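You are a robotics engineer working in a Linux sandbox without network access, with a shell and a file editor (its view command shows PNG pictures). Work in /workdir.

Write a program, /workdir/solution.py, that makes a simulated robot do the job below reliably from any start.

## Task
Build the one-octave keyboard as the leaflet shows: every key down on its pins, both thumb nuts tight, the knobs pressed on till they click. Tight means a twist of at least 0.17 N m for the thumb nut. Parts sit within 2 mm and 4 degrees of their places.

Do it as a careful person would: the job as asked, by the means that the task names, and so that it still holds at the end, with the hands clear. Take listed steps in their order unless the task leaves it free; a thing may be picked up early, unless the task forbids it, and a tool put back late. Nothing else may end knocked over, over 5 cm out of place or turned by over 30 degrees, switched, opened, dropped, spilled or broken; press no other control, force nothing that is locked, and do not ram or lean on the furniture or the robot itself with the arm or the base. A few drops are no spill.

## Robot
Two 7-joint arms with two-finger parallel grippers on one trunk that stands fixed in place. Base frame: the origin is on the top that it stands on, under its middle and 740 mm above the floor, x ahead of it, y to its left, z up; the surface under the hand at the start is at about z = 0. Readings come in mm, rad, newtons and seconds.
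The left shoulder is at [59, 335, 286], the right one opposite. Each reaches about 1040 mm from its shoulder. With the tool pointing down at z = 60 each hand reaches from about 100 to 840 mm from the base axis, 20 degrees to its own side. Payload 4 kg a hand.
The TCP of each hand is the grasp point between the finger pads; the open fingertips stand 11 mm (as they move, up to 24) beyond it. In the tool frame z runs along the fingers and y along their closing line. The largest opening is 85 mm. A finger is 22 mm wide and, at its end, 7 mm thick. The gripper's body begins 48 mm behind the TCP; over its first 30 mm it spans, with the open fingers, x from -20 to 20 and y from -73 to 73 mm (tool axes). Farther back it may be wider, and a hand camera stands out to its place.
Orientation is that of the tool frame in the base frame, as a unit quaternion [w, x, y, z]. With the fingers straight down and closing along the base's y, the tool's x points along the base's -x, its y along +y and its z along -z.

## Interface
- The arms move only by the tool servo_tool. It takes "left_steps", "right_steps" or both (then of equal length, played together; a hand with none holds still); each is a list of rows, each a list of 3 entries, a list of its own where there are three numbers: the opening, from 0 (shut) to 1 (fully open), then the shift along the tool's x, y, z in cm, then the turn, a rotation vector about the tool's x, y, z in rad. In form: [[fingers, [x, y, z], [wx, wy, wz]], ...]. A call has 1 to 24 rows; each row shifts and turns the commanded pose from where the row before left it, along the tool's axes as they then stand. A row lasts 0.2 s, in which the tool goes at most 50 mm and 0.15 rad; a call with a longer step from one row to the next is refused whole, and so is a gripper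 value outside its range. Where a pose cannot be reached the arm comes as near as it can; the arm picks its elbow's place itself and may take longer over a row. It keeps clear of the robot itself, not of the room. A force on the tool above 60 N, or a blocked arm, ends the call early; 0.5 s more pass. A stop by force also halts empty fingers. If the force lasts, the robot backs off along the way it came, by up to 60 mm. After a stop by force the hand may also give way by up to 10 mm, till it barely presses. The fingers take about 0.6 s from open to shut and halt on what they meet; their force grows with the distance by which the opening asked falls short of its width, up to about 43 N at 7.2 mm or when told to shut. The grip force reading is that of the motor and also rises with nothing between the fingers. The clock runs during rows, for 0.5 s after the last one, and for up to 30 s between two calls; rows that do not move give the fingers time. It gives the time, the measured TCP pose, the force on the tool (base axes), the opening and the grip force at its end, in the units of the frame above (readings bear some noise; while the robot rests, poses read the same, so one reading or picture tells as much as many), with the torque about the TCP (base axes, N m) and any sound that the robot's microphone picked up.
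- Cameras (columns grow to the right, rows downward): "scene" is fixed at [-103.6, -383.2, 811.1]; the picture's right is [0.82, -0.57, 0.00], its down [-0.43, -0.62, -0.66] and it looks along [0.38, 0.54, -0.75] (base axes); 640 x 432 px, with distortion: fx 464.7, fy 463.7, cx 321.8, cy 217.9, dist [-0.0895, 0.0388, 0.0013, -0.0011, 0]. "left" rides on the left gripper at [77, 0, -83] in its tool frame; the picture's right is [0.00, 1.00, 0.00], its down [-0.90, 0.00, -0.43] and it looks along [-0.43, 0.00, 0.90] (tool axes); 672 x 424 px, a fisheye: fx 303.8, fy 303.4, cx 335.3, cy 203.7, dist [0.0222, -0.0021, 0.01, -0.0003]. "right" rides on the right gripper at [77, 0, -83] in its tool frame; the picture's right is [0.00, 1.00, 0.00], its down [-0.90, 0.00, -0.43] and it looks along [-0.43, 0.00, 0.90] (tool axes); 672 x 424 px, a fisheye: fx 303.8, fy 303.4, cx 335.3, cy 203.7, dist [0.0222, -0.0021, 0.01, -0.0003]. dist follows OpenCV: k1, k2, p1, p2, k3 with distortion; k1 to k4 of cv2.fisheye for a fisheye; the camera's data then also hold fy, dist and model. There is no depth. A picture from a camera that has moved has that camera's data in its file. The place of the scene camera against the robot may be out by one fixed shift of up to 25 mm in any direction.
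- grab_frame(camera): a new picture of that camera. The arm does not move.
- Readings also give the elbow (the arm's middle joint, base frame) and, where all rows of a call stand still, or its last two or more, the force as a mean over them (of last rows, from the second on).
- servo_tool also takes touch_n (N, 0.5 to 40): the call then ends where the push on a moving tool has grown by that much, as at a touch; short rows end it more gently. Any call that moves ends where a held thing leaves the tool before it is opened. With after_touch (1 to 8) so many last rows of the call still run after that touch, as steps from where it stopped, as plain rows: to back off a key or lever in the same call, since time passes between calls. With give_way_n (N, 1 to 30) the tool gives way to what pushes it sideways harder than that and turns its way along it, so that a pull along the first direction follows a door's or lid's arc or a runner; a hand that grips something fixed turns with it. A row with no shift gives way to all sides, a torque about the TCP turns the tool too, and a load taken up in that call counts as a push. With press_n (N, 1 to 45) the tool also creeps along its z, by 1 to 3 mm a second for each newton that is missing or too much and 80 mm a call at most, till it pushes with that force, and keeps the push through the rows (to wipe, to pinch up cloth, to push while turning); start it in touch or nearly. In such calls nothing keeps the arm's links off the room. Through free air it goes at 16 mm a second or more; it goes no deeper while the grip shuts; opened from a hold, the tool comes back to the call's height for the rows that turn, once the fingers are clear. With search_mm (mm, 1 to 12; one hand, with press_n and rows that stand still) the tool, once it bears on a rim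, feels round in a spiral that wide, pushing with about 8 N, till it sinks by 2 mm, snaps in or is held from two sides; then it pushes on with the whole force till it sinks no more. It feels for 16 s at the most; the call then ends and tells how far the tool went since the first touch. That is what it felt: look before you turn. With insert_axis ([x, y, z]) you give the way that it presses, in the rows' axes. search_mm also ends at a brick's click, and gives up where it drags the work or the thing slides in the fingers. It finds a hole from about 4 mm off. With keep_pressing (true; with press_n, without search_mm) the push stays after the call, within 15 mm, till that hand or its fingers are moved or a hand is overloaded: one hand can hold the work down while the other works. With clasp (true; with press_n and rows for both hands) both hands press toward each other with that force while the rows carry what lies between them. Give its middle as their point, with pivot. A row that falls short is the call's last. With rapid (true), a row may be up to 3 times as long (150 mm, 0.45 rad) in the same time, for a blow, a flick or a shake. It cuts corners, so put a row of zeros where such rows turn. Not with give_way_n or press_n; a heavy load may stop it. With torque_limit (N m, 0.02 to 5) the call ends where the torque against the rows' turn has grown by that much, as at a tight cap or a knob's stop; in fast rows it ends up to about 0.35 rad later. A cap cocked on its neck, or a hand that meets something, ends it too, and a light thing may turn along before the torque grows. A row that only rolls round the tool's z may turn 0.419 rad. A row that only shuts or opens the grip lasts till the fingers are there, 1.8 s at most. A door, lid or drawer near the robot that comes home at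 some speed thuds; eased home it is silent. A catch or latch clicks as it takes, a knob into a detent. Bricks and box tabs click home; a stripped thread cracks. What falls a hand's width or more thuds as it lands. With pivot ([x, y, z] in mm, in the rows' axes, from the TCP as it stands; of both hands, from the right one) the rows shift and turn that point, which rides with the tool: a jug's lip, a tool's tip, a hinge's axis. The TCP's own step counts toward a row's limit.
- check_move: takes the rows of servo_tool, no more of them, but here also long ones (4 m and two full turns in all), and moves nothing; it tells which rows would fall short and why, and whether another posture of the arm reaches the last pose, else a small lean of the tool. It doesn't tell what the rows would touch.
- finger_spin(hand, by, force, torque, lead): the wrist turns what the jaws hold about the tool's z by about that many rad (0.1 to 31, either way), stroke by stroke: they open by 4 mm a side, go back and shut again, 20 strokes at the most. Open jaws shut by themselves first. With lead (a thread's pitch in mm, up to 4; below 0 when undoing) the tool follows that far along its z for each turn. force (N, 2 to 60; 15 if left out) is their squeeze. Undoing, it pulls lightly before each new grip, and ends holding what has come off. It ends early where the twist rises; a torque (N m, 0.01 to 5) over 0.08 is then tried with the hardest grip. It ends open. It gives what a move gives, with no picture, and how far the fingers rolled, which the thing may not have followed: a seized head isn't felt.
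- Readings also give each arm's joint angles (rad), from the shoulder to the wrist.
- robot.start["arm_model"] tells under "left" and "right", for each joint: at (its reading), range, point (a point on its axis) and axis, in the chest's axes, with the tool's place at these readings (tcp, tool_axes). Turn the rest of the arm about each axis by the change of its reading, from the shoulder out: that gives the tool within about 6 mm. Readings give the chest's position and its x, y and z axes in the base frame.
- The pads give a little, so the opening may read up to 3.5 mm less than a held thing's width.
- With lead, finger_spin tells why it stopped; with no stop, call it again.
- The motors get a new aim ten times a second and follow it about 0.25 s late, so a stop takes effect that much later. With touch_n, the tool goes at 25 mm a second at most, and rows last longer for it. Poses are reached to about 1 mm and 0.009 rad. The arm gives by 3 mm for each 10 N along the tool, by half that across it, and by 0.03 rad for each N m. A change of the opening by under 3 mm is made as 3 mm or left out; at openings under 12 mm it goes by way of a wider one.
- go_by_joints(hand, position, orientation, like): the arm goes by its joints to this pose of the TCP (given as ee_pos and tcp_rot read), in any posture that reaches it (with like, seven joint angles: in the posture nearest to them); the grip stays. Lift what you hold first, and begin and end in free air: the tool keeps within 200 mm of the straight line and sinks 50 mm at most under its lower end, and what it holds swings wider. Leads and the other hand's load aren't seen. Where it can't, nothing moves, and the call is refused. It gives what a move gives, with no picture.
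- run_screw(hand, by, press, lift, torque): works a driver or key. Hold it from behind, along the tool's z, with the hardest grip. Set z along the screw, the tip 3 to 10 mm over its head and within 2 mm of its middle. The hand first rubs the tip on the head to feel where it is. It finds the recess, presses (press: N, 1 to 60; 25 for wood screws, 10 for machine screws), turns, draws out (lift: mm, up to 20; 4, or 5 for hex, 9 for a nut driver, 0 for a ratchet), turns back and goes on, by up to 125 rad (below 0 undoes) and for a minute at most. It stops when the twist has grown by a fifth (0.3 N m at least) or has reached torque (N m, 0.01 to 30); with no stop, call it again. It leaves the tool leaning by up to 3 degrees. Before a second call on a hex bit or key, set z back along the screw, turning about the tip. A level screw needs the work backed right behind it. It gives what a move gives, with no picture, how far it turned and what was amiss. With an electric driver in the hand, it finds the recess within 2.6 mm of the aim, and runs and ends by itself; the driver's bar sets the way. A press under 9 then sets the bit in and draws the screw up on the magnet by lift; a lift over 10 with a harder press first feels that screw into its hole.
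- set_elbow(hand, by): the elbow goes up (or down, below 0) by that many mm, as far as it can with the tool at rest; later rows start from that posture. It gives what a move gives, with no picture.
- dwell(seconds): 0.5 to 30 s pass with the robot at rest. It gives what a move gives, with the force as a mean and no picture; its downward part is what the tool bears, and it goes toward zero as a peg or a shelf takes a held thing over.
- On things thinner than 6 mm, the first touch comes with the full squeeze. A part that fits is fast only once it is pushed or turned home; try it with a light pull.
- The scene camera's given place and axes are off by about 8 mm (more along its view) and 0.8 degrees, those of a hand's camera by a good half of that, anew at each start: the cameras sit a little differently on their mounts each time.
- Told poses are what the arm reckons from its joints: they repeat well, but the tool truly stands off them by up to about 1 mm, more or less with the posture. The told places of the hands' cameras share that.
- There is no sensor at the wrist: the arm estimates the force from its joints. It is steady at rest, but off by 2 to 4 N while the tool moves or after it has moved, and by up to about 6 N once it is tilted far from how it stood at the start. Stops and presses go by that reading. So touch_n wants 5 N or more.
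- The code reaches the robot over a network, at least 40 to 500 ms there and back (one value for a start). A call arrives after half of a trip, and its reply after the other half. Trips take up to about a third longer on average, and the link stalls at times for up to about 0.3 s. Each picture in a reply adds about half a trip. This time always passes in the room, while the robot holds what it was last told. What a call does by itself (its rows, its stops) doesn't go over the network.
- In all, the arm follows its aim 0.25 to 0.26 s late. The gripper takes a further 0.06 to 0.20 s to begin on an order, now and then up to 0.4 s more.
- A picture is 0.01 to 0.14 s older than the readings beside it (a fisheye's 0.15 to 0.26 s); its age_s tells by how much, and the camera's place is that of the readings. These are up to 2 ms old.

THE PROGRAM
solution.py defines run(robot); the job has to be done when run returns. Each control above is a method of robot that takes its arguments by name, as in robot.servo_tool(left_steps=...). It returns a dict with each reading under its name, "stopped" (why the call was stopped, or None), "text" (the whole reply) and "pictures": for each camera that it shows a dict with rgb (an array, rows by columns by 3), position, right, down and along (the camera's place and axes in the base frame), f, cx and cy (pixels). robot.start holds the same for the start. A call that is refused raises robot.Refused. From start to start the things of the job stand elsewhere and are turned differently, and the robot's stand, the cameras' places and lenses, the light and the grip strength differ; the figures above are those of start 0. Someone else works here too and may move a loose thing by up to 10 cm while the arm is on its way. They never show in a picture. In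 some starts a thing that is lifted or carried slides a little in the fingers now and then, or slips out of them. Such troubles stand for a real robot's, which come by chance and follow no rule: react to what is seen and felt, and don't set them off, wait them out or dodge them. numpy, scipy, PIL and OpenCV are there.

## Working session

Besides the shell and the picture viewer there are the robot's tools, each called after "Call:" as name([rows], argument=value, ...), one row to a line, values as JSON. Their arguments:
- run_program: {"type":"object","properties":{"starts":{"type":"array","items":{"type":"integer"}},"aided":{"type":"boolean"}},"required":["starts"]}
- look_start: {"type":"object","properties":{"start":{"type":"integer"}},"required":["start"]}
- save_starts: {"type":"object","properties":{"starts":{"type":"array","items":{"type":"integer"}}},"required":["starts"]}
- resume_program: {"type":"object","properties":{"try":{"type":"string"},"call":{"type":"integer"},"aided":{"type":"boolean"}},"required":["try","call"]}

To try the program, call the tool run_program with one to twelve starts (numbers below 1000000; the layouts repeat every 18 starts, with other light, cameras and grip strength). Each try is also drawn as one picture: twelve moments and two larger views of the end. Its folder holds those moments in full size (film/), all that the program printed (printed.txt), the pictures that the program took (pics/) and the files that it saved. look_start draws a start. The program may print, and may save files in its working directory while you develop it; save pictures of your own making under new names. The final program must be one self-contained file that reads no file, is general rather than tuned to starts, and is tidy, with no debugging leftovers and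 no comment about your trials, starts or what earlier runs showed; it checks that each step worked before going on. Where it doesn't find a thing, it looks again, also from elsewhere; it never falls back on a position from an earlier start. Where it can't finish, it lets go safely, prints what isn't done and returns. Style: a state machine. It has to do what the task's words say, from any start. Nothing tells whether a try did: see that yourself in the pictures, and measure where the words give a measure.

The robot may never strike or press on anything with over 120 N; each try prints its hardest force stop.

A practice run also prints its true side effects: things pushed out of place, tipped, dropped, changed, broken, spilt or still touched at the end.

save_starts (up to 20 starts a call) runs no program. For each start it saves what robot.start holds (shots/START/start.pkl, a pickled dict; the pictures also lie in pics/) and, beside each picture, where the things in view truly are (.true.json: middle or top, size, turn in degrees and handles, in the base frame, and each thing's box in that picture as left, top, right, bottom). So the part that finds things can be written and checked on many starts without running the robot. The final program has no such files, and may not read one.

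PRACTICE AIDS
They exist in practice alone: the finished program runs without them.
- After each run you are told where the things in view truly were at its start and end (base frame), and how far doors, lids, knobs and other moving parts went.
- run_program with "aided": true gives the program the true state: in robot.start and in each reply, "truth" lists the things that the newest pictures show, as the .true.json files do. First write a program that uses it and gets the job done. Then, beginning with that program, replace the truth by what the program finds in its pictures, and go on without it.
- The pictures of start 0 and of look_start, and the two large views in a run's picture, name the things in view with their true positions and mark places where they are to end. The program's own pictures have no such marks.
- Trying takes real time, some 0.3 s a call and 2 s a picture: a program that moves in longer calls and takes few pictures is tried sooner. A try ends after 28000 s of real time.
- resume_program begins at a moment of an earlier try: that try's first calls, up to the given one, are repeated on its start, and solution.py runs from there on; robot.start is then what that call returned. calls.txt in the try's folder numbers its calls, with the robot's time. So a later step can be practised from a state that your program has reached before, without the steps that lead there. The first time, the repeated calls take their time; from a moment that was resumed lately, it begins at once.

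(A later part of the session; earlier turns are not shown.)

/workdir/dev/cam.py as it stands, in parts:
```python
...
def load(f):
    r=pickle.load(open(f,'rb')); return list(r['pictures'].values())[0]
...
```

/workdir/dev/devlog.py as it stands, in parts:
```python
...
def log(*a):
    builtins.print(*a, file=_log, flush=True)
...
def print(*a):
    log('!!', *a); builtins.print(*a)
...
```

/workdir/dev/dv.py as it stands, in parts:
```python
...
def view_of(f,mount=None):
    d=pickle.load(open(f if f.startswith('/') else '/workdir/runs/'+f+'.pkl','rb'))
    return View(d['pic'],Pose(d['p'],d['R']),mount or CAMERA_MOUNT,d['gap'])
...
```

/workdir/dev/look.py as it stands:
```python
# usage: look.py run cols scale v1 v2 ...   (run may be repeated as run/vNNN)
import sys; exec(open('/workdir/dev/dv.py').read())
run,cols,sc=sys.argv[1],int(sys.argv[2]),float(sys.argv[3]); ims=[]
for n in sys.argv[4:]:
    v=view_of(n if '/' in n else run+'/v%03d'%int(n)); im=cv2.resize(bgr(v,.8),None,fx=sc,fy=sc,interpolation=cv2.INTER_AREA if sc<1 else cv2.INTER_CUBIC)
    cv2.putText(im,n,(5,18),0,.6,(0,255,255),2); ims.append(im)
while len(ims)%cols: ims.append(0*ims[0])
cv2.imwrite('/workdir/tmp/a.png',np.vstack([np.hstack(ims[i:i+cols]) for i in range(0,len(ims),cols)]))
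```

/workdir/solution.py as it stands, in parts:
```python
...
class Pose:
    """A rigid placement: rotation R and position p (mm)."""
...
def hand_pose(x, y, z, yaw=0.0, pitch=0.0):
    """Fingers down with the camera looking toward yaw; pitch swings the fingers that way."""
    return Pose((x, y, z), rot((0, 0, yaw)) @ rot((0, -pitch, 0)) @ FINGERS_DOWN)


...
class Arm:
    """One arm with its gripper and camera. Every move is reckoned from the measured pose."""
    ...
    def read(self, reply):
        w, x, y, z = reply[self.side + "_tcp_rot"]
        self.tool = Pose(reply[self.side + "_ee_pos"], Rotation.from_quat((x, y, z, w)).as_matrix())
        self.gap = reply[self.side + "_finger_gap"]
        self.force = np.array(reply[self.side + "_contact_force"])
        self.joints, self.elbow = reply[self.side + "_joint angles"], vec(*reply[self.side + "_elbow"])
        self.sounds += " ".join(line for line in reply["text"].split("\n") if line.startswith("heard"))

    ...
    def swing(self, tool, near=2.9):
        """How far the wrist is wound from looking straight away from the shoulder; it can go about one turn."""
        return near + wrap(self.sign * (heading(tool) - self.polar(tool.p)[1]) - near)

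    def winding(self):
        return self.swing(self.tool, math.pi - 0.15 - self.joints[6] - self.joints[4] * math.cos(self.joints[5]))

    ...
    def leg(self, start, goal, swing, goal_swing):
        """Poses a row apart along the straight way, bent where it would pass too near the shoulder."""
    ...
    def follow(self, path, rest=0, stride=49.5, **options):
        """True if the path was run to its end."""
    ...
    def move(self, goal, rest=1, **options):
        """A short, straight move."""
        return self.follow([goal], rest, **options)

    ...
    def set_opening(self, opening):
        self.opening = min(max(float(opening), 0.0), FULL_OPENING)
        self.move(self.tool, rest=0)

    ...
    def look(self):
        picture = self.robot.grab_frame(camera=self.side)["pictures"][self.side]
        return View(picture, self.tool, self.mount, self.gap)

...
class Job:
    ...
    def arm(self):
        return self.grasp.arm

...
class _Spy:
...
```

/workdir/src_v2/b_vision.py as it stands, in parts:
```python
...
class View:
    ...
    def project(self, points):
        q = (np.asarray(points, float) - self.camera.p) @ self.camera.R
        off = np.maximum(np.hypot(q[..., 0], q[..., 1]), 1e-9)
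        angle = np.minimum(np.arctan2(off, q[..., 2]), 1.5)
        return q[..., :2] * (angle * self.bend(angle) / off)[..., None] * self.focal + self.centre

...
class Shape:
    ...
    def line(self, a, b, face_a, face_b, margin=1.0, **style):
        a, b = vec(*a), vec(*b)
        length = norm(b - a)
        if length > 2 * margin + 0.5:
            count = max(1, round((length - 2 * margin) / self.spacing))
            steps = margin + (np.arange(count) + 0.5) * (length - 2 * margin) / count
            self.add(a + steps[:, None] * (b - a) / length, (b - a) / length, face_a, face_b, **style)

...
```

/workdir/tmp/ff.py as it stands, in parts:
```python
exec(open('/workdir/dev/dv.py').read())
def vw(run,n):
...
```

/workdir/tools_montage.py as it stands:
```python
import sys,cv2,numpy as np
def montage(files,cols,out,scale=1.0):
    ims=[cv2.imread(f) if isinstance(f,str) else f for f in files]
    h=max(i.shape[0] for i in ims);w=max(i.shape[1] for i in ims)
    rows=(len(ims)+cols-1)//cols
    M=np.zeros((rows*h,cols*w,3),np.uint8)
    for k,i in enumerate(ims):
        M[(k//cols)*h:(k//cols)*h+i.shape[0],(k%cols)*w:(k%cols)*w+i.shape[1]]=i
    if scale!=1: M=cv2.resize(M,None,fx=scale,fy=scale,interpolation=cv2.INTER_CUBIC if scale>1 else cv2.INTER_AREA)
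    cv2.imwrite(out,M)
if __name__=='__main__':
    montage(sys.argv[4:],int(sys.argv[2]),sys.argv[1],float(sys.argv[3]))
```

```bash
cd /workdir && n=$(grep -n "black key D#: something" runs/015_start15/log.txt | sed -n 2p | cut -d: -f1); sed -n "$((n-9)),$((n+32))p" runs/015_start15/log.txt | sed -e 's/ J \[[^]]*\]//' | cut -c1-215; grep -n "def hand_blocks" -A16 src/b_vision.py; grep -n "def tip_reach" -A6 src/b_vision.py; grep -n "def black_shape" -A16 src/c_models.py
```

```text
== choose (9 done) real 1786 cpu 222
  >> chosen black key D# left <black key [294.52 213.36   5.94] yaw -85.1 up [-1.  0. -0.] m0.51> grip [-12.   0.  19.] lean [0.   1.05] open 85 rel 0 cost 4.27 -> [296. 206.   0.] yaw -135.0 up [0. 0. 1.] lean [ 0.
== approach (9 done) real 1798 cpu 225
#656 l 15 rows  t=1147.7 [301.2, 146.8, 46.3] F [1.8, 0.1, -0.5] gap 84.8/0 
#657 look v084
  >> seen <black key [294.26 212.58   5.81] yaw -85.0 up [-1.  0.  0.] m0.71> [ 0.14 -0.33  0.75 -1.08 -0.13 -0.25]
== grip (9 done) real 1806 cpu 225
#658 l 2 rows {'touch_n': 9} t=1149.5 [300.0, 148.7, 44.9] F [2.3, 1.4, -1.9] gap 84.8/0 ["stopped in row 1 (left hand): the force on the tool changed by as much as was asked; the commanded pose now lies on the row'
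#659 l 3 rows  t=1150.8 [304.6, 101.8, 72.4] F [2.8, 2.1, -3.6] gap 84.8/0 
!! black key D#: something is in the way of the fingers
== choose (9 done) real 1812 cpu 225
  >> chosen black key D# left <black key [294.26 212.58   5.81] yaw -85.0 up [-1.  0.  0.] m1.00> grip [-13.   0.  18.] lean [-0.   -0.52] open 85 rel 0 cost 7.64 -> [294. 206.   0.] yaw 90.0 up [0. 0. 1.] lean [-0.
== approach (9 done) real 1820 cpu 229
#662 l 24 rows  t=1161.2 [299.2, 158.4, 124.1] F [2.4, -0.4, -3.1] gap 84.8/0 
#663 l 8 rows  t=1163.5 [298.5, 167.0, 66.7] F [2.5, 0.7, -3.4] gap 84.8/0 
#664 look v085
  >> seen <black key [294.34 212.97   5.77] yaw -85.5 up [-1. -0.  0.] m0.73> [ 0.03  0.12 -0.37  5.48 -1.06 -1.95]
== grip (9 done) real 1831 cpu 229
#665 l 2 rows {'touch_n': 9} t=1166.2 [296.0, 184.8, 35.5] F [1.8, 1.0, -1.6] gap 84.8/0 
#666 l 2 rows {'touch_n': 9} t=1167.7 [296.3, 193.9, 21.5] F [2.1, 0.5, -1.4] gap 84.8/0 
#667 l 2 rows {'touch_n': 9} t=1168.8 [295.7, 194.6, 19.1] F [1.7, 0.7, -1.4] gap 84.8/0 
#668 l 2 rows {'touch_n': 9} t=1170.1 [295.8, 194.6, 19.3] F [1.6, 1.5, -0.8] gap 84.8/0 
#669 l 2 rows {'touch_n': 9} t=1171.2 [295.8, 195.2, 18.1] F [1.5, 1.2, -1.4] gap 84.8/0 
#670 l 1 rows  t=1173.0 [295.8, 195.1, 18.2] F [1.6, 1.3, -1.3] gap 81.6/24 
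== carry (9 done) real 1840 cpu 229
#672 l 24 rows  t=1179.7 [293.8, 193.5, 59.6] F [2.6, 0.0, -2.2] gap 81.6/25 
#673 l 4 rows  t=1181.2 [293.6, 193.6, 51.4] F [2.3, -0.3, -2.5] gap 81.6/25 
#674 l 3 rows {'touch_n': 9} t=1182.6 [294.2, 193.4, 44.8] F [1.8, 0.1, -2.5] gap 81.6/25 
== align (9 done) real 1856 cpu 229
#675 look v086
  >> held [ 0.21  0.03 -0.03 -0.77 13.78  1.77] 0.98 0.78
== set_down (9 done) real 1858 cpu 230
#676 l 2 rows {'touch_n': 9} t=1185.2 [294.6, 193.4, 27.6] F [2.0, -0.4, -2.4] gap 81.6/25 ["stopped in row 2 (left hand): the force on the tool changed by as much as was asked; the commanded pose now lies on the ro
#677 l 1 rows  t=1186.3 [294.6, 193.4, 27.8] F [2.2, -0.3, -2.3] gap 85.2/0 
#678 l 3 rows  t=1187.6 [293.5, 145.7, 55.8] F [2.8, 1.7, -2.0] gap 85.2/0 
!! black key D#: set down, to be gripped anew
== choose (9 done) real 1867 cpu 230
#680 l 22 rows  t=1193.0 [181.9, 646.6, 300.8] F [0.7, 1.2, -1.6] gap 85.2/0 
#681 l 13 rows  t=1196.3 [386.9, 839.5, 483.2] F [1.8, -0.3, -4.4] gap 85.2/0 
#682 l go_by_joints {'position': [181.9, 646.6, 300.8], 'orientation': [np.float64(0.0), np.float64(-0.06001188352952476), np.float64(0.9981976627077619), np.float64(0.0)], 'like': [-1.2032627274746657, 0.2, 0, 1.8,
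  >> chosen black key D# left <black key [294. 206.   0.] yaw 90.0 up [0. 0. 1.] m1.00> grip [ 0. -6. 44.] lean [0. 0.] open 24 rel 3 cost 0.93
== approach (9 done) real 1887 cpu 233
14:def hand_blocks(gap):
15-    """Boxes (tool frame) that enclose the gripper as its own camera sees it."""
16-    tip, half = tip_reach(gap), gap / 2
17-    sizes = [(12, half - 0.8, half + 8.5, tip - 40, tip + 1), (14, half + 1, half + 17, tip - 64, tip - 4),
18-             (20, min(half, 22) + 6, half + 37, -90, tip - 31), (36, 0, 60, -130, -66)]
19-    right = [[(-x, y0, z0), (x, y1, z1)] for x, y0, y1, z0, z1 in sizes]
20-    left = [[(-x, -y1, z0), (x, -y0, z1)] for x, y0, y1, z0, z1 in sizes]
21-    return np.array(right + left, float)
22-
23-
24-def blocked(points, eye, blocks, inset=0.0):
25-    """Which points are hidden from the eye by one of the boxes."""
26-    if len(blocks) == 0:
27-        return np.zeros(len(points), bool)
28-    way = eye - points
29-    way = np.where(abs(way) < 1e-9, 1e-9, way)[:, None]
30-    a = (blocks[None, :, 0] + inset - points[:, None]) / way
9:def tip_reach(gap):
10-    """How far the fingertips stand beyond the TCP at this opening."""
11-    return 24.1 - 13.0 * (gap / 85.0) ** 2.8
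12-
13-
14-def hand_blocks(gap):
15-    """Boxes (tool frame) that enclose the gripper as its own camera sees it."""
59:def black_shape():
60-    shape = Shape(2.0)
61-    body, ridge, end, front, rear, low, top = 5.3, 4.85, 40.4, -35.2, 17.7, 16, 28
62-    slope = unit(vec(0, low - top, front + end))
63-    for way in (-1, 1):
64-        x, r, flank = way * body, way * ridge, unit(vec(way * (top - low), 0, body - ridge))
65-        shape.line((x, -end, 1), (x, end, 1), way * X, -Z)
66-        shape.line((x, rear, low), (x, end, low), way * X, Z)
67-        shape.line((r, front, top), (r, rear, top), flank, Z)
68-        shape.line((x, -end, 0), (x, -end, low), way * X, -Y)
69-        shape.line((x, end, 0), (x, end, low), way * X, Y)
70-        shape.line((x, -end, low), (r, front, top), flank, slope)
71-        shape.line((x, rear, low), (r, rear, top), flank, Y)
72-        shape.line((x, -end, low), (x, rear, low), way * X, flank, crease=False)
73-        shape.line((-body, way * end, 1), (body, way * end, 1), way * Y, -Z)
74-    shape.line((-body, end, low), (body, end, low), Y, Z)
75-    shape.line((-body, -end, low), (body, -end, low), -Y, slope)
```

```bash
cd /workdir && for r in runs/01[345]_start*; do grep -H -B1 -E "stopped in row" $r/log.txt | grep -E "touch_n.: 9" | grep -v "^--" | grep "stopped in row" | awk -v r=$r '{print}' ; done | grep -E " 2 rows" | sed -e 's/runs.//' -e 's/.log.txt//' -e "s/{'touch_n': 9}//" -e 's/\["stopped in \(row [0-9]*\).*/\1/' | cut -c1-170 | head -60
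```

```text
013_start0:#320 r 2 rows  t=707.3 [313.7, -199.7, 33.2] F [1.9, 3.1, 0.9] gap 36.4/0 J [-2.4 -1.2 -2.1  1.7 -0.8  1.7  0.5] row 2
013_start0:#327 r 2 rows  t=723.2 [311.5, -198.8, 35.1] F [0.8, 2.6, -0.6] gap 36.4/0 J [-2.2 -1.1 -2.   1.9 -0.9  1.4  0.6] row 2
013_start0:#335 r 2 rows  t=743.9 [314.7, -199.1, 33.7] F [1.9, 2.7, 1.7] gap 36.4/0 J [-2.9 -1.  -3.   1.7 -0.3  1.3  3.1] row 2
013_start11:#246 r 2 rows  t=406.1 [316.3, -65.8, 71.6] F [1.1, -1.1, 1.7] gap 16.8/41 J [ 0.6  0.6 -0.4  2.   0.5  0.7  0.3] row 2
013_start11:#394 l 2 rows  t=662.5 [204.9, -58.1, 64.8] F [0.7, 2.8, 1.2] gap 18.9/0 J [ 1.5  0.6  0.3  2.  -0.1  0.6  0.4] row 2
013_start11:#497 l 2 rows  t=845.9 [276.1, -53.7, 51.2] F [1.3, 1.5, 2.7] gap 85.0/1 J [ 0.8  0.7 -0.5  1.9  0.6  0.7  1.6] row 1
013_start11:#505 l 2 rows  t=867.9 [277.1, -51.3, 51.2] F [1.2, 0.9, 1.3] gap 85.0/1 J [ 1.2  0.7  0.2  1.9 -0.2  0.6 -0.9] row 1
013_start11:#523 l 2 rows  t=900.3 [278.7, -55.1, 91.3] F [1.3, 1.5, 0.9] gap 10.8/40 J [ 0.3  0.6 -0.7  2.3  0.1 -0.   0.7] row 2
013_start11:#526 l 2 rows  t=903.8 [278.4, -53.8, 91.6] F [0.8, 2.2, 1.0] gap 10.8/41 J [ 0.3  0.6 -0.7  2.3  0.1 -0.   0.7] row 2
013_start11:#529 l 2 rows  t=907.2 [278.9, -54.6, 91.6] F [0.1, 0.9, 0.4] gap 10.5/41 J [ 0.3  0.6 -0.7  2.3  0.1 -0.   0.7] row 2
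013_start11:#532 l 2 rows  t=910.7 [278.2, -53.9, 91.6] F [0.7, 1.4, 0.8] gap 10.5/41 J [ 0.3  0.6 -0.7  2.3  0.1 -0.   0.7] row 2
013_start11:#535 l 2 rows  t=914.6 [279.0, -54.2, 91.4] F [1.1, 0.6, 2.4] gap 10.5/40 J [ 0.3  0.6 -0.7  2.3  0.1 -0.   0.7] row 2
013_start11:#587 l 2 rows  t=1020.1 [592.9, 222.2, 93.9] F [1.1, 2.4, 1.3] gap 24.5/0 J [-0.   0.8 -0.4  1.5  0.4  0.9  0.4] row 1
013_start11:#593 l 2 rows  t=1026.8 [603.3, 210.5, 100.3] F [-2.3, 3.0, 1.7] gap 24.5/0 J [-0.   0.8 -0.4  1.5  0.3  0.9  0.4] row 1
013_start11:#600 l 2 rows  t=1036.1 [585.6, 232.3, 58.8] F [1.0, 1.5, 1.9] gap 24.5/0 J [-0.1  0.8 -0.4  1.6  0.3  0.8  0.4] row 2
013_start11:#606 l 2 rows  t=1042.9 [600.5, 210.6, 111.8] F [-2.6, 2.1, 3.5] gap 24.5/0 J [ 0.1  0.9 -0.3  1.2  0.4  1.3  0.3] row 1
013_start11:#623 l 2 rows  t=1069.9 [278.5, -61.4, 91.4] F [1.5, 1.5, 1.8] gap 10.5/41 J [ 0.6  0.6 -0.5  2.   0.4  0.4  0.2] row 2
013_start11:#626 l 2 rows  t=1073.3 [278.6, -61.1, 91.3] F [1.5, 1.9, 1.4] gap 10.5/41 J [ 0.6  0.6 -0.5  2.   0.4  0.4  0.2] row 2
013_start11:#630 l 2 rows  t=1078.1 [278.3, -61.2, 91.1] F [1.9, 1.4, 1.2] gap 10.5/41 J [ 0.6  0.6 -0.6  2.   0.4  0.4  0.2] row 2
013_start11:#633 l 2 rows  t=1081.8 [278.0, -60.4, 91.2] F [2.8, 1.1, 2.5] gap 10.5/41 J [ 0.5  0.6 -0.6  2.   0.4  0.4  0.2] row 2
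013_start11:#638 l 2 rows  t=1088.0 [279.1, -60.5, 90.4] F [2.4, -0.1, 0.9] gap 10.5/41 J [ 0.5  0.6 -0.6  2.1  0.4  0.3  0.3] row 2
013_start7:#496 l 2 rows  t=1006.7 [335.0, 91.0, 74.8] F [2.1, 1.4, -0.1] gap 11.2/39 J [ 0.8  0.6  0.2  1.9 -0.3  0.8 -0.3] row 1
013_start7:#502 l 2 rows  t=1014.2 [333.2, 90.9, 72.9] F [0.4, -0.9, 2.2] gap 11.2/39 J [ 0.8  0.6  0.2  2.  -0.3  0.7 -0.3] row 2
013_start7:#508 l 2 rows  t=1021.5 [330.8, 90.9, 72.7] F [1.1, -0.3, -0.6] gap 11.2/39 J [ 0.9  0.5  0.3  2.1 -0.3  0.5 -0.4] row 2
013_start7:#511 l 2 rows  t=1024.9 [328.1, 91.8, 75.9] F [0.5, 1.0, 0.7] gap 11.2/39 J [ 1.   0.5  0.3  2.2 -0.2  0.5 -0.5] row 2
013_start7:#517 l 2 rows  t=1033.0 [329.3, 91.5, 71.8] F [0.1, 1.2, 0.9] gap 11.2/39 J [ 1.   0.5  0.3  2.2 -0.2  0.4 -0.5] row 2
014_start13:#162 l 2 rows  t=281.4 [311.6, -32.2, 69.0] F [0.7, 2.4, 1.1] gap 18.1/30 J [ 1.1  0.6  0.2  1.8 -0.2  0.7 -0.9] row 1
014_start16:#158 l 2 rows  t=271.7 [263.3, -20.5, 65.8] F [0.0, -0.2, 1.3] gap 23.2/30 J [ 0.6  0.7 -0.7  2.   0.7  0.7  1.4] row 2
014_start16:#163 l 2 rows  t=277.4 [264.0, -19.7, 66.2] F [-0.5, -0.2, 1.4] gap 23.2/28 J [ 0.6  0.7 -0.7  2.   0.7  0.7  1.4] row 2
014_start16:#242 r 2 rows  t=410.5 [313.3, -15.6, 70.7] F [1.5, 0.2, 1.2] gap 17.9/29 J [-1.6 -0.9 -1.9  2.  -1.   1.1  0.1] row 2
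014_start16:#248 r 2 rows  t=417.1 [313.0, -16.3, 67.7] F [1.6, 0.9, -0.1] gap 17.3/29 J [-1.6 -0.9 -1.9  1.9 -1.   1.1  0.1] row 1
014_start4:#366 l 2 rows  t=524.7 [329.1, -24.2, 78.8] F [2.0, -0.3, 1.9] gap 10.4/27 J [ 0.4  0.8 -0.7  1.8  0.7  0.8  1.5] row 2
014_start4:#372 l 2 rows  t=530.4 [329.4, -24.2, 78.5] F [1.1, -1.2, 1.2] gap 10.4/27 J [ 0.4  0.8 -0.8  1.8  0.7  0.8  1.5] row 2
014_start4:#378 l 2 rows  t=536.1 [329.6, -23.8, 79.2] F [2.4, -1.2, 1.4] gap 10.4/26 J [ 0.4  0.8 -0.8  1.8  0.7  0.8  1.5] row 2
014_start9:#296 l 2 rows  t=444.3 [205.3, -15.7, 79.7] F [1.1, -0.1, 1.1] gap 10.4/39 J [ 0.9  0.6 -0.4  2.   0.4  0.7  0.2] row 2
014_start9:#302 l 2 rows  t=450.3 [204.9, -15.7, 79.4] F [1.5, -1.5, 1.2] gap 10.4/39 J [ 0.9  0.6 -0.4  2.   0.4  0.7  0.2] row 2
014_start9:#307 l 2 rows  t=455.1 [204.6, -16.0, 79.2] F [1.2, -0.4, 1.4] gap 10.4/38 J [ 0.9  0.6 -0.4  2.   0.4  0.7  0.2] row 2
014_start9:#313 l 2 rows  t=461.2 [205.2, -15.8, 79.3] F [0.2, -0.4, 1.4] gap 10.4/38 J [ 0.9  0.6 -0.4  2.   0.4  0.7  0.2] row 2
014_start9:#317 l 2 rows  t=465.1 [204.4, -15.8, 79.4] F [0.5, 0.7, 1.3] gap 10.4/39 J [ 0.9  0.6 -0.4  2.   0.4  0.7  0.2] row 2
015_start0:#518 l 2 rows  t=787.2 [146.8, 149.8, 34.3] F [-1.9, -1.7, 0.2] gap 81.6/43 J [-0.3  1.6 -1.3  2.   0.7  1.3  1.7] row 1
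015_start0:#568 r 2 rows  t=865.9 [147.9, 151.0, 33.9] F [0.6, 1.1, 1.8] gap 81.6/42 J [-2.1 -1.2 -2.8  1.2 -1.   1.7  2.8] row 2
015_start1:#410 l 2 rows  t=680.1 [370.4, 285.3, 43.5] F [2.1, 2.4, 4.8] gap 81.6/41 J [ 1.4  1.4  1.1  1.9 -0.3  1.  -1.9] row 1
015_start1:#565 l 2 rows  t=943.1 [424.1, 283.6, 42.8] F [1.0, 2.7, 2.8] gap 81.6/42 J [ 1.4  1.6  1.4  1.8 -0.6  1.2 -1.5] row 1
015_start1:#594 l 2 rows  t=992.7 [422.6, 245.0, 43.1] F [0.8, 2.4, 4.2] gap 84.8/0 J [ 1.4  1.6  1.3  1.6 -0.5  1.3 -1.7] row 1
015_start1:#739 l 2 rows  t=1248.4 [169.6, -22.7, 35.0] F [-1.0, 0.0, 2.1] gap 22.1/42 J [ 0.2  1.5 -1.1  1.6  0.4  1.2  1.9] row 2
015_start15:#493 l 2 rows  t=842.0 [342.5, -95.8, 73.1] F [0.0, 1.3, -0.7] gap 22.8/25 J [ 0.5  1.  -0.9  1.6  0.8  1.1  1.5] row 2
015_start15:#499 l 2 rows  t=848.8 [343.5, -95.6, 72.3] F [0.2, 0.5, -2.8] gap 22.8/25 J [ 0.5  1.  -0.9  1.6  0.8  1.1  1.5] row 2
015_start15:#621 l 2 rows  t=1073.0 [302.2, 147.3, 42.4] F [2.6, -1.5, -3.1] gap 85.2/0 J [-1.6 -1.4 -2.1  1.5 -0.3  1.5 -2.1] row 1
015_start15:#658 l 2 rows  t=1149.5 [300.0, 148.7, 44.9] F [2.3, 1.4, -1.9] gap 84.8/0 J [-1.6 -1.4 -2.1  1.6 -0.3  1.5 -2.1] row 1
015_start15:#676 l 2 rows  t=1185.2 [294.6, 193.4, 27.6] F [2.0, -0.4, -2.4] gap 81.6/25 J [-1.9 -1.1 -2.8  1.8 -2.9 -1.2  0.4] row 2
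015_start15:#714 l 2 rows  t=1266.1 [298.8, 147.0, 41.8] F [2.6, -0.2, -2.4] gap 85.2/0 J [ 1.2  1.1  0.2  1.6  0.2  1.4 -2.8] row 1
015_start15:#732 l 2 rows  t=1300.4 [294.4, 192.6, 27.8] F [2.1, 1.2, -1.8] gap 81.6/25 J [ 1.5  1.2  0.7  1.8 -0.1  1.2 -2.4] row 2
015_start20:#538 r 2 rows  t=887.4 [500.6, -35.0, 57.3] F [0.4, -2.2, 1.2] gap 24.8/0 J [ 0.9  0.9  0.3  1.4 -0.1  1.  -2. ] row 2
015_start20:#605 r 2 rows  t=984.5 [211.6, -410.1, 79.4] F [-1.7, -1.7, -0.1] gap 10.4/29 J [-0.1  0.4  0.3  2.5  0.   0.5  0.4] row 2
015_start29:#428 l 2 rows  t=867.4 [370.7, 126.7, 39.6] F [2.6, -1.0, 1.0] gap 25.6/0 J [-0.2  1.2 -1.4  2.1  1.3  1.3  0.6] row 2
015_start29:#727 l 2 rows  t=1392.8 [555.2, 280.4, 58.1] F [1.3, -2.6, -0.7] gap 85.2/0 J [-0.2  0.9 -0.1  1.5 -0.4  1.  -0.8] row 1
015_start29:#733 l 2 rows  t=1404.3 [556.0, 280.7, 59.4] F [1.2, -3.2, -3.5] gap 85.2/0 J [-0.2  0.9 -0.1  1.5 -0.4  1.1 -0.8] row 1
015_start29:#781 l 2 rows  t=1500.8 [557.3, 283.6, 65.2] F [3.0, -0.9, -0.5] gap 85.2/0 J [-2.8 -1.1 -2.1  1.4 -1.2  1.7 -0.3] ['stops so far: 1, the hardest at 60 N', "s
015_start29:#787 l 2 rows  t=1512.3 [556.1, 282.2, 59.7] F [2.2, -0.5, -0.7] gap 85.2/0 J [-2.8 -1.2 -2.   1.4 -1.2  1.7 -0.3] ['stops so far: 1, the hardest at 60 N', "s
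015_start29:#793 l 2 rows  t=1523.5 [557.0, 282.5, 61.8] F [3.4, -3.5, -0.2] gap 85.2/0 J [-2.8 -1.1 -2.1  1.4 -1.2  1.6 -0.3] ['stops so far: 1, the hardest at 60 N', "s
```

```bash
cd /workdir && grep -m1 -h "stopped in row" runs/015_start15/log.txt | cut -c150-700; grep -n "#658\|#676" runs/015_start15/log.txt | cut -c1-150;  python dev/look.py 015_start15 2 1 84 86 85 87
```

```text
ht hand): the force on the tool changed by as much as was asked; the commanded pose now lies on the row's line, as far along as the tool got"]
867:#658 l 2 rows {'touch_n': 9} t=1149.5 [300.0, 148.7, 44.9] F [2.3, 1.4, -1.9] gap 84.8/0 J [-1.6 -1.4 -2.1  1.6 -0.3  1.5 -2.1] ["stopped in row 1
892:#676 l 2 rows {'touch_n': 9} t=1185.2 [294.6, 193.4, 27.6] F [2.0, -0.4, -2.4] gap 81.6/25 J [-1.9 -1.1 -2.8  1.8 -2.9 -1.2  0.4] ["stopped in row
```

View /workdir/tmp/a.png

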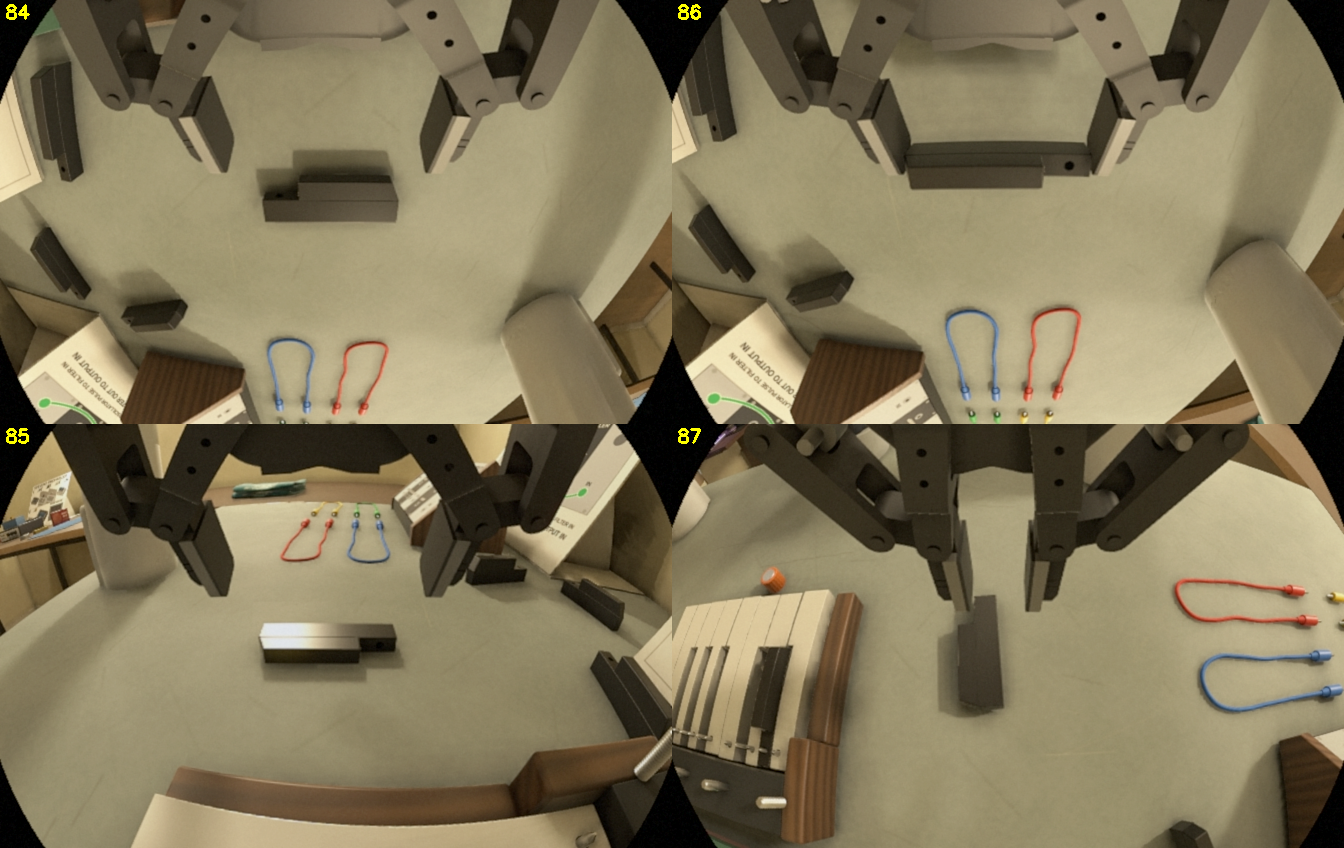

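View /workdir/runs/015_start15/film.png

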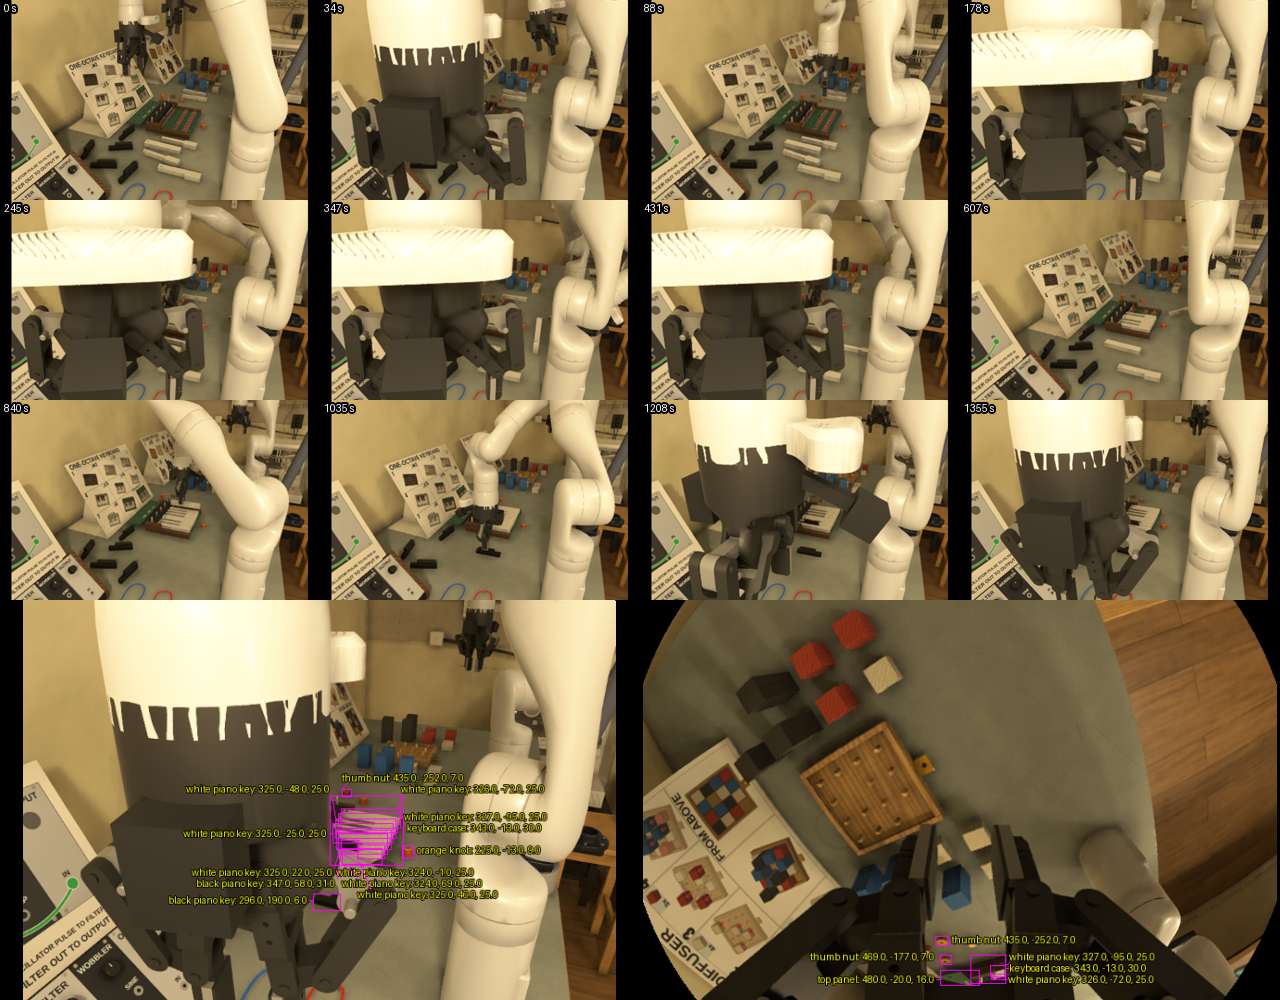

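```bash
cd /workdir && cat dev/build.sh && cat > tmp/exp_hand.py <<'E'

def run(robot):
    robot = _Spy(robot)
    L, R = Arm(robot, "left"), Arm(robot, "right")
    def joints(arm, pose):
        x, y, z, w = Rotation.from_matrix(pose.R).as_quat()
        arm.read(robot.go_by_joints(hand=arm.side, position=pose.p.tolist(), orientation=[float(a) for a in (w, x, y, z)]))
    L.opening = 30
    joints(L, hand_pose(330, 90, 130, 0))
    L.set_opening(30)
    joints(R, Pose((330, -130, 330), np.c_[Z, np.cross(Y, Z), Y] ))
    out = []
    for z in (330, 250):
        R.move(Pose((330, -130, z), R.tool.R), rest=3)
        for yaw in (0, math.pi / 2, math.pi)[::1 if z == 330 else -1]:
            g = hand_pose(330, 90, 130, yaw)
            L.follow(L.leg(L.tool, g, L.winding(), L.swing(g)), rest=3)
            R.look(); out.append((L.tool.p, L.tool.R))
    pickle.dump(out, open('poses.pkl', 'wb'))
E
dev/build.sh tmp/exp_hand.py && python -c "import ast;ast.parse(open('solution.py').read())"
```

```text
#!/bin/bash
cd /workdir; cat src/*.py dev/persist.py dev/devlog.py "$@" > solution.py; python -c "import ast;ast.parse(open('solution.py').read())"; python -m pyflakes solution.py 2>/dev/null | grep -v redefinition | head
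```

Call:
run_program(starts=[0], aided=true)

```text
start 0: the program ran to its end; ended at 31 s after 17 calls; force stops 0; side effects: none; picture: runs/016_start0/film.png
truly, at the start (base frame, mm): keyboard case middle [330.0, 80.0, 30.0], turned -90.0 degrees; white piano key middle [313.0, -132.0, 8.0], turned -95.0 degrees; white piano key middle [148.0, 150.0, 8.0], turned 83.0 degrees; white piano key middle [252.0, 407.0, 8.0], turned -103.0 degrees; white piano key middle [340.0, -255.0, 8.0], turned -88.0 degrees; white piano key middle [191.0, -133.0, 8.0], turned 8.0 degrees; white piano key middle [268.0, 335.0, 8.0], turned -95.0 degrees; white piano key middle [337.0, -195.0, 8.0], turned -87.0 degrees; white piano key middle [197.0, 259.0, 8.0], turned -117.0 degrees; black piano key middle [539.0, 406.0, 14.0], turned 96.0 degrees; black piano key middle [347.0, 256.0, 14.0], turned -118.0 degrees; black piano key middle [473.0, 219.0, 14.0], turned -109.0 degrees; black piano key middle [451.0, 325.0, 14.0], turned -102.0 degrees; black piano key middle [397.0, 460.0, 14.0], turned -166.0 degrees; top panel middle [468.0, 55.0, 16.0], turned -94.0 degrees; thumb nut middle [436.0, -260.0, 7.0], turned 3.0 degrees
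truly, at the end (base frame, mm): keyboard case middle [330.0, 80.0, 30.0], turned -90.0 degrees; white piano key middle [313.0, -132.0, 8.0], turned -95.0 degrees; white piano key middle [148.0, 150.0, 8.0], turned 83.0 degrees; white piano key middle [252.0, 407.0, 8.0], turned -103.0 degrees; white piano key middle [340.0, -255.0, 8.0], turned -88.0 degrees; white piano key middle [191.0, -133.0, 8.0], turned 8.0 degrees; white piano key middle [268.0, 335.0, 8.0], turned -95.0 degrees; white piano key middle [337.0, -195.0, 8.0], turned -87.0 degrees; white piano key middle [197.0, 259.0, 8.0], turned -117.0 degrees; black piano key middle [539.0, 406.0, 14.0], turned 96.0 degrees; black piano key middle [347.0, 256.0, 14.0], turned -118.0 degrees; black piano key middle [473.0, 219.0, 14.0], turned -109.0 degrees; black piano key middle [451.0, 325.0, 14.0], turned -102.0 degrees; black piano key middle [397.0, 460.0, 14.0], turned -166.0 degrees; top panel middle [468.0, 55.0, 16.0], turned -94.0 degrees; thumb nut middle [436.0, -260.0, 7.0], turned 3.0 degrees
```

```bash
cd /workdir && cat > tmp/hand.py <<'E'
exec(open('/workdir/dev/dv.py').read())
run='016_start0'; poses=pickle.load(open('runs/%s/poses.pkl'%run,'rb')); ims=[]
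for n in (0,1,2,5,4,3):
    v=view_of(run+'/v%03d'%n); T=Pose(*poses[n])
    ax=0 if abs(T.R[1,0])<.5 else 1
    a,b=np.meshgrid(np.arange(-140,140,.66),np.arange(-300,30,.66))
    P=np.zeros(a.shape+(3,)); P[...,ax]=a; P[...,2]=b
    px=v.project(T(P)).astype(np.float32)
    im=cv2.remap((255*(v.image[:,:,::-1]/255)**.55).astype(np.uint8),px[...,0],px[...,1],cv2.INTER_CUBIC)
    for k in range(-100,101,50): cv2.line(im,(int((k+140)/.66),0),(int((k+140)/.66),999),(0,200,255),1); cv2.putText(im,'%s%d'%('xy'[ax],k),(int((k+140)/.66),495),0,.4,(0,0,255))
    for k in range(-250,1,50): cv2.line(im,(0,int((k+300)/.66)),(999,int((k+300)/.66)),(0,200,255),1); cv2.putText(im,str(k),(0,int((k+300)/.66)),0,.4,(0,0,255))
    ims.append(im)
cv2.imwrite('tmp/a.png',np.vstack([np.hstack(ims[:3]),np.hstack(ims[3:])]))
E
python tmp/hand.py
```

```text
(no output)
```

View /workdir/tmp/a.png

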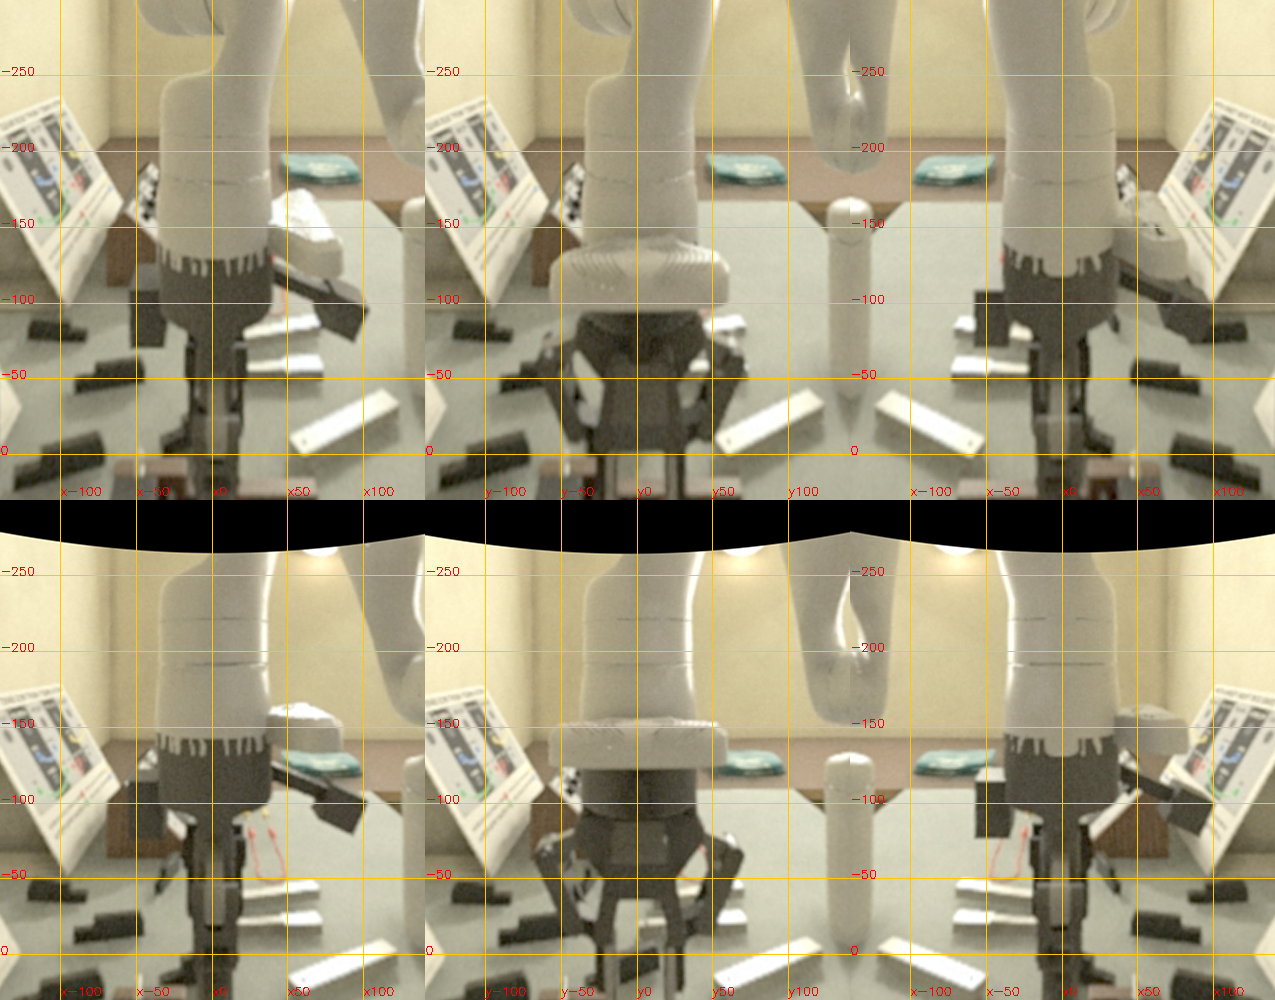

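```bash
cd /workdir && cat > tmp/st.py <<'E'
import re,glob,sys,collections,numpy as np
d=collections.defaultdict(list)
for f in sorted(glob.glob('runs/%s_start*/log.txt'%sys.argv[1])):
    L=[l for l in open(f) if l.startswith(('  >> seen','!!','  >> held','  >> chosen'))]
    for i,l in enumerate(L):
        m=re.match(r'  >> seen <([a-z ]+)\d? .* up \[(.*)\] m([0-9.]+)>',l)
        if m and i+1<len(L):
            ok=L[i+1].startswith('  >> held') or 'HOOK' in L[i+1] or 'slipped' in L[i+1]
            up=abs(float(m[2].split()[2]))>.9
            d[m[1],up,ok].append(float(m[3]))
for k in sorted(d): print(k,len(d[k]),np.sort(d[k])[:12].round(2) if k[2] else np.sort(d[k]).round(2))
E
python tmp/st.py "01[45]"
```

```text
('black key', False, False) 13 [0.67 0.69 0.71 0.71 0.74 0.74 0.76 0.77 0.78 0.79 0.79 0.8  0.83]
('black key', False, True) 12 [0.59 0.68 0.68 0.68 0.69 0.69 0.7  0.71 0.73 0.73 0.75 0.78]
('black key', True, False) 10 [0.19 0.24 0.31 0.32 0.33 0.34 0.36 0.36 0.4  0.59]
('black key', True, True) 84 [0.37 0.42 0.42 0.44 0.47 0.5  0.5  0.51 0.53 0.53 0.54 0.54]
('knob', False, True) 1 [0.55]
('knob', True, False) 1 [0.76]
('knob', True, True) 35 [0.58 0.65 0.66 0.67 0.67 0.67 0.68 0.68 0.69 0.69 0.7  0.7 ]
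('panel', True, True) 12 [0.68 0.72 0.76 0.77 0.78 0.78 0.8  0.82 0.82 0.82 0.83 0.85]
('thumb nut', False, True) 3 [0.36 0.58 0.69]
('thumb nut', True, False) 5 [0.   0.14 0.19 0.21 0.7 ]
('thumb nut', True, True) 27 [0.36 0.57 0.59 0.61 0.62 0.63 0.64 0.64 0.65 0.66 0.66 0.66]
('white key', False, False) 1 [0.61]
('white key', False, True) 8 [0.29 0.38 0.47 0.56 0.64 0.68 0.71 0.71]
('white key', True, False) 8 [0.12 0.16 0.65 0.75 0.77 0.84 0.84 0.86]
('white key', True, True) 160 [0.65 0.65 0.68 0.68 0.68 0.68 0.69 0.69 0.69 0.69 0.7  0.7 ]
```

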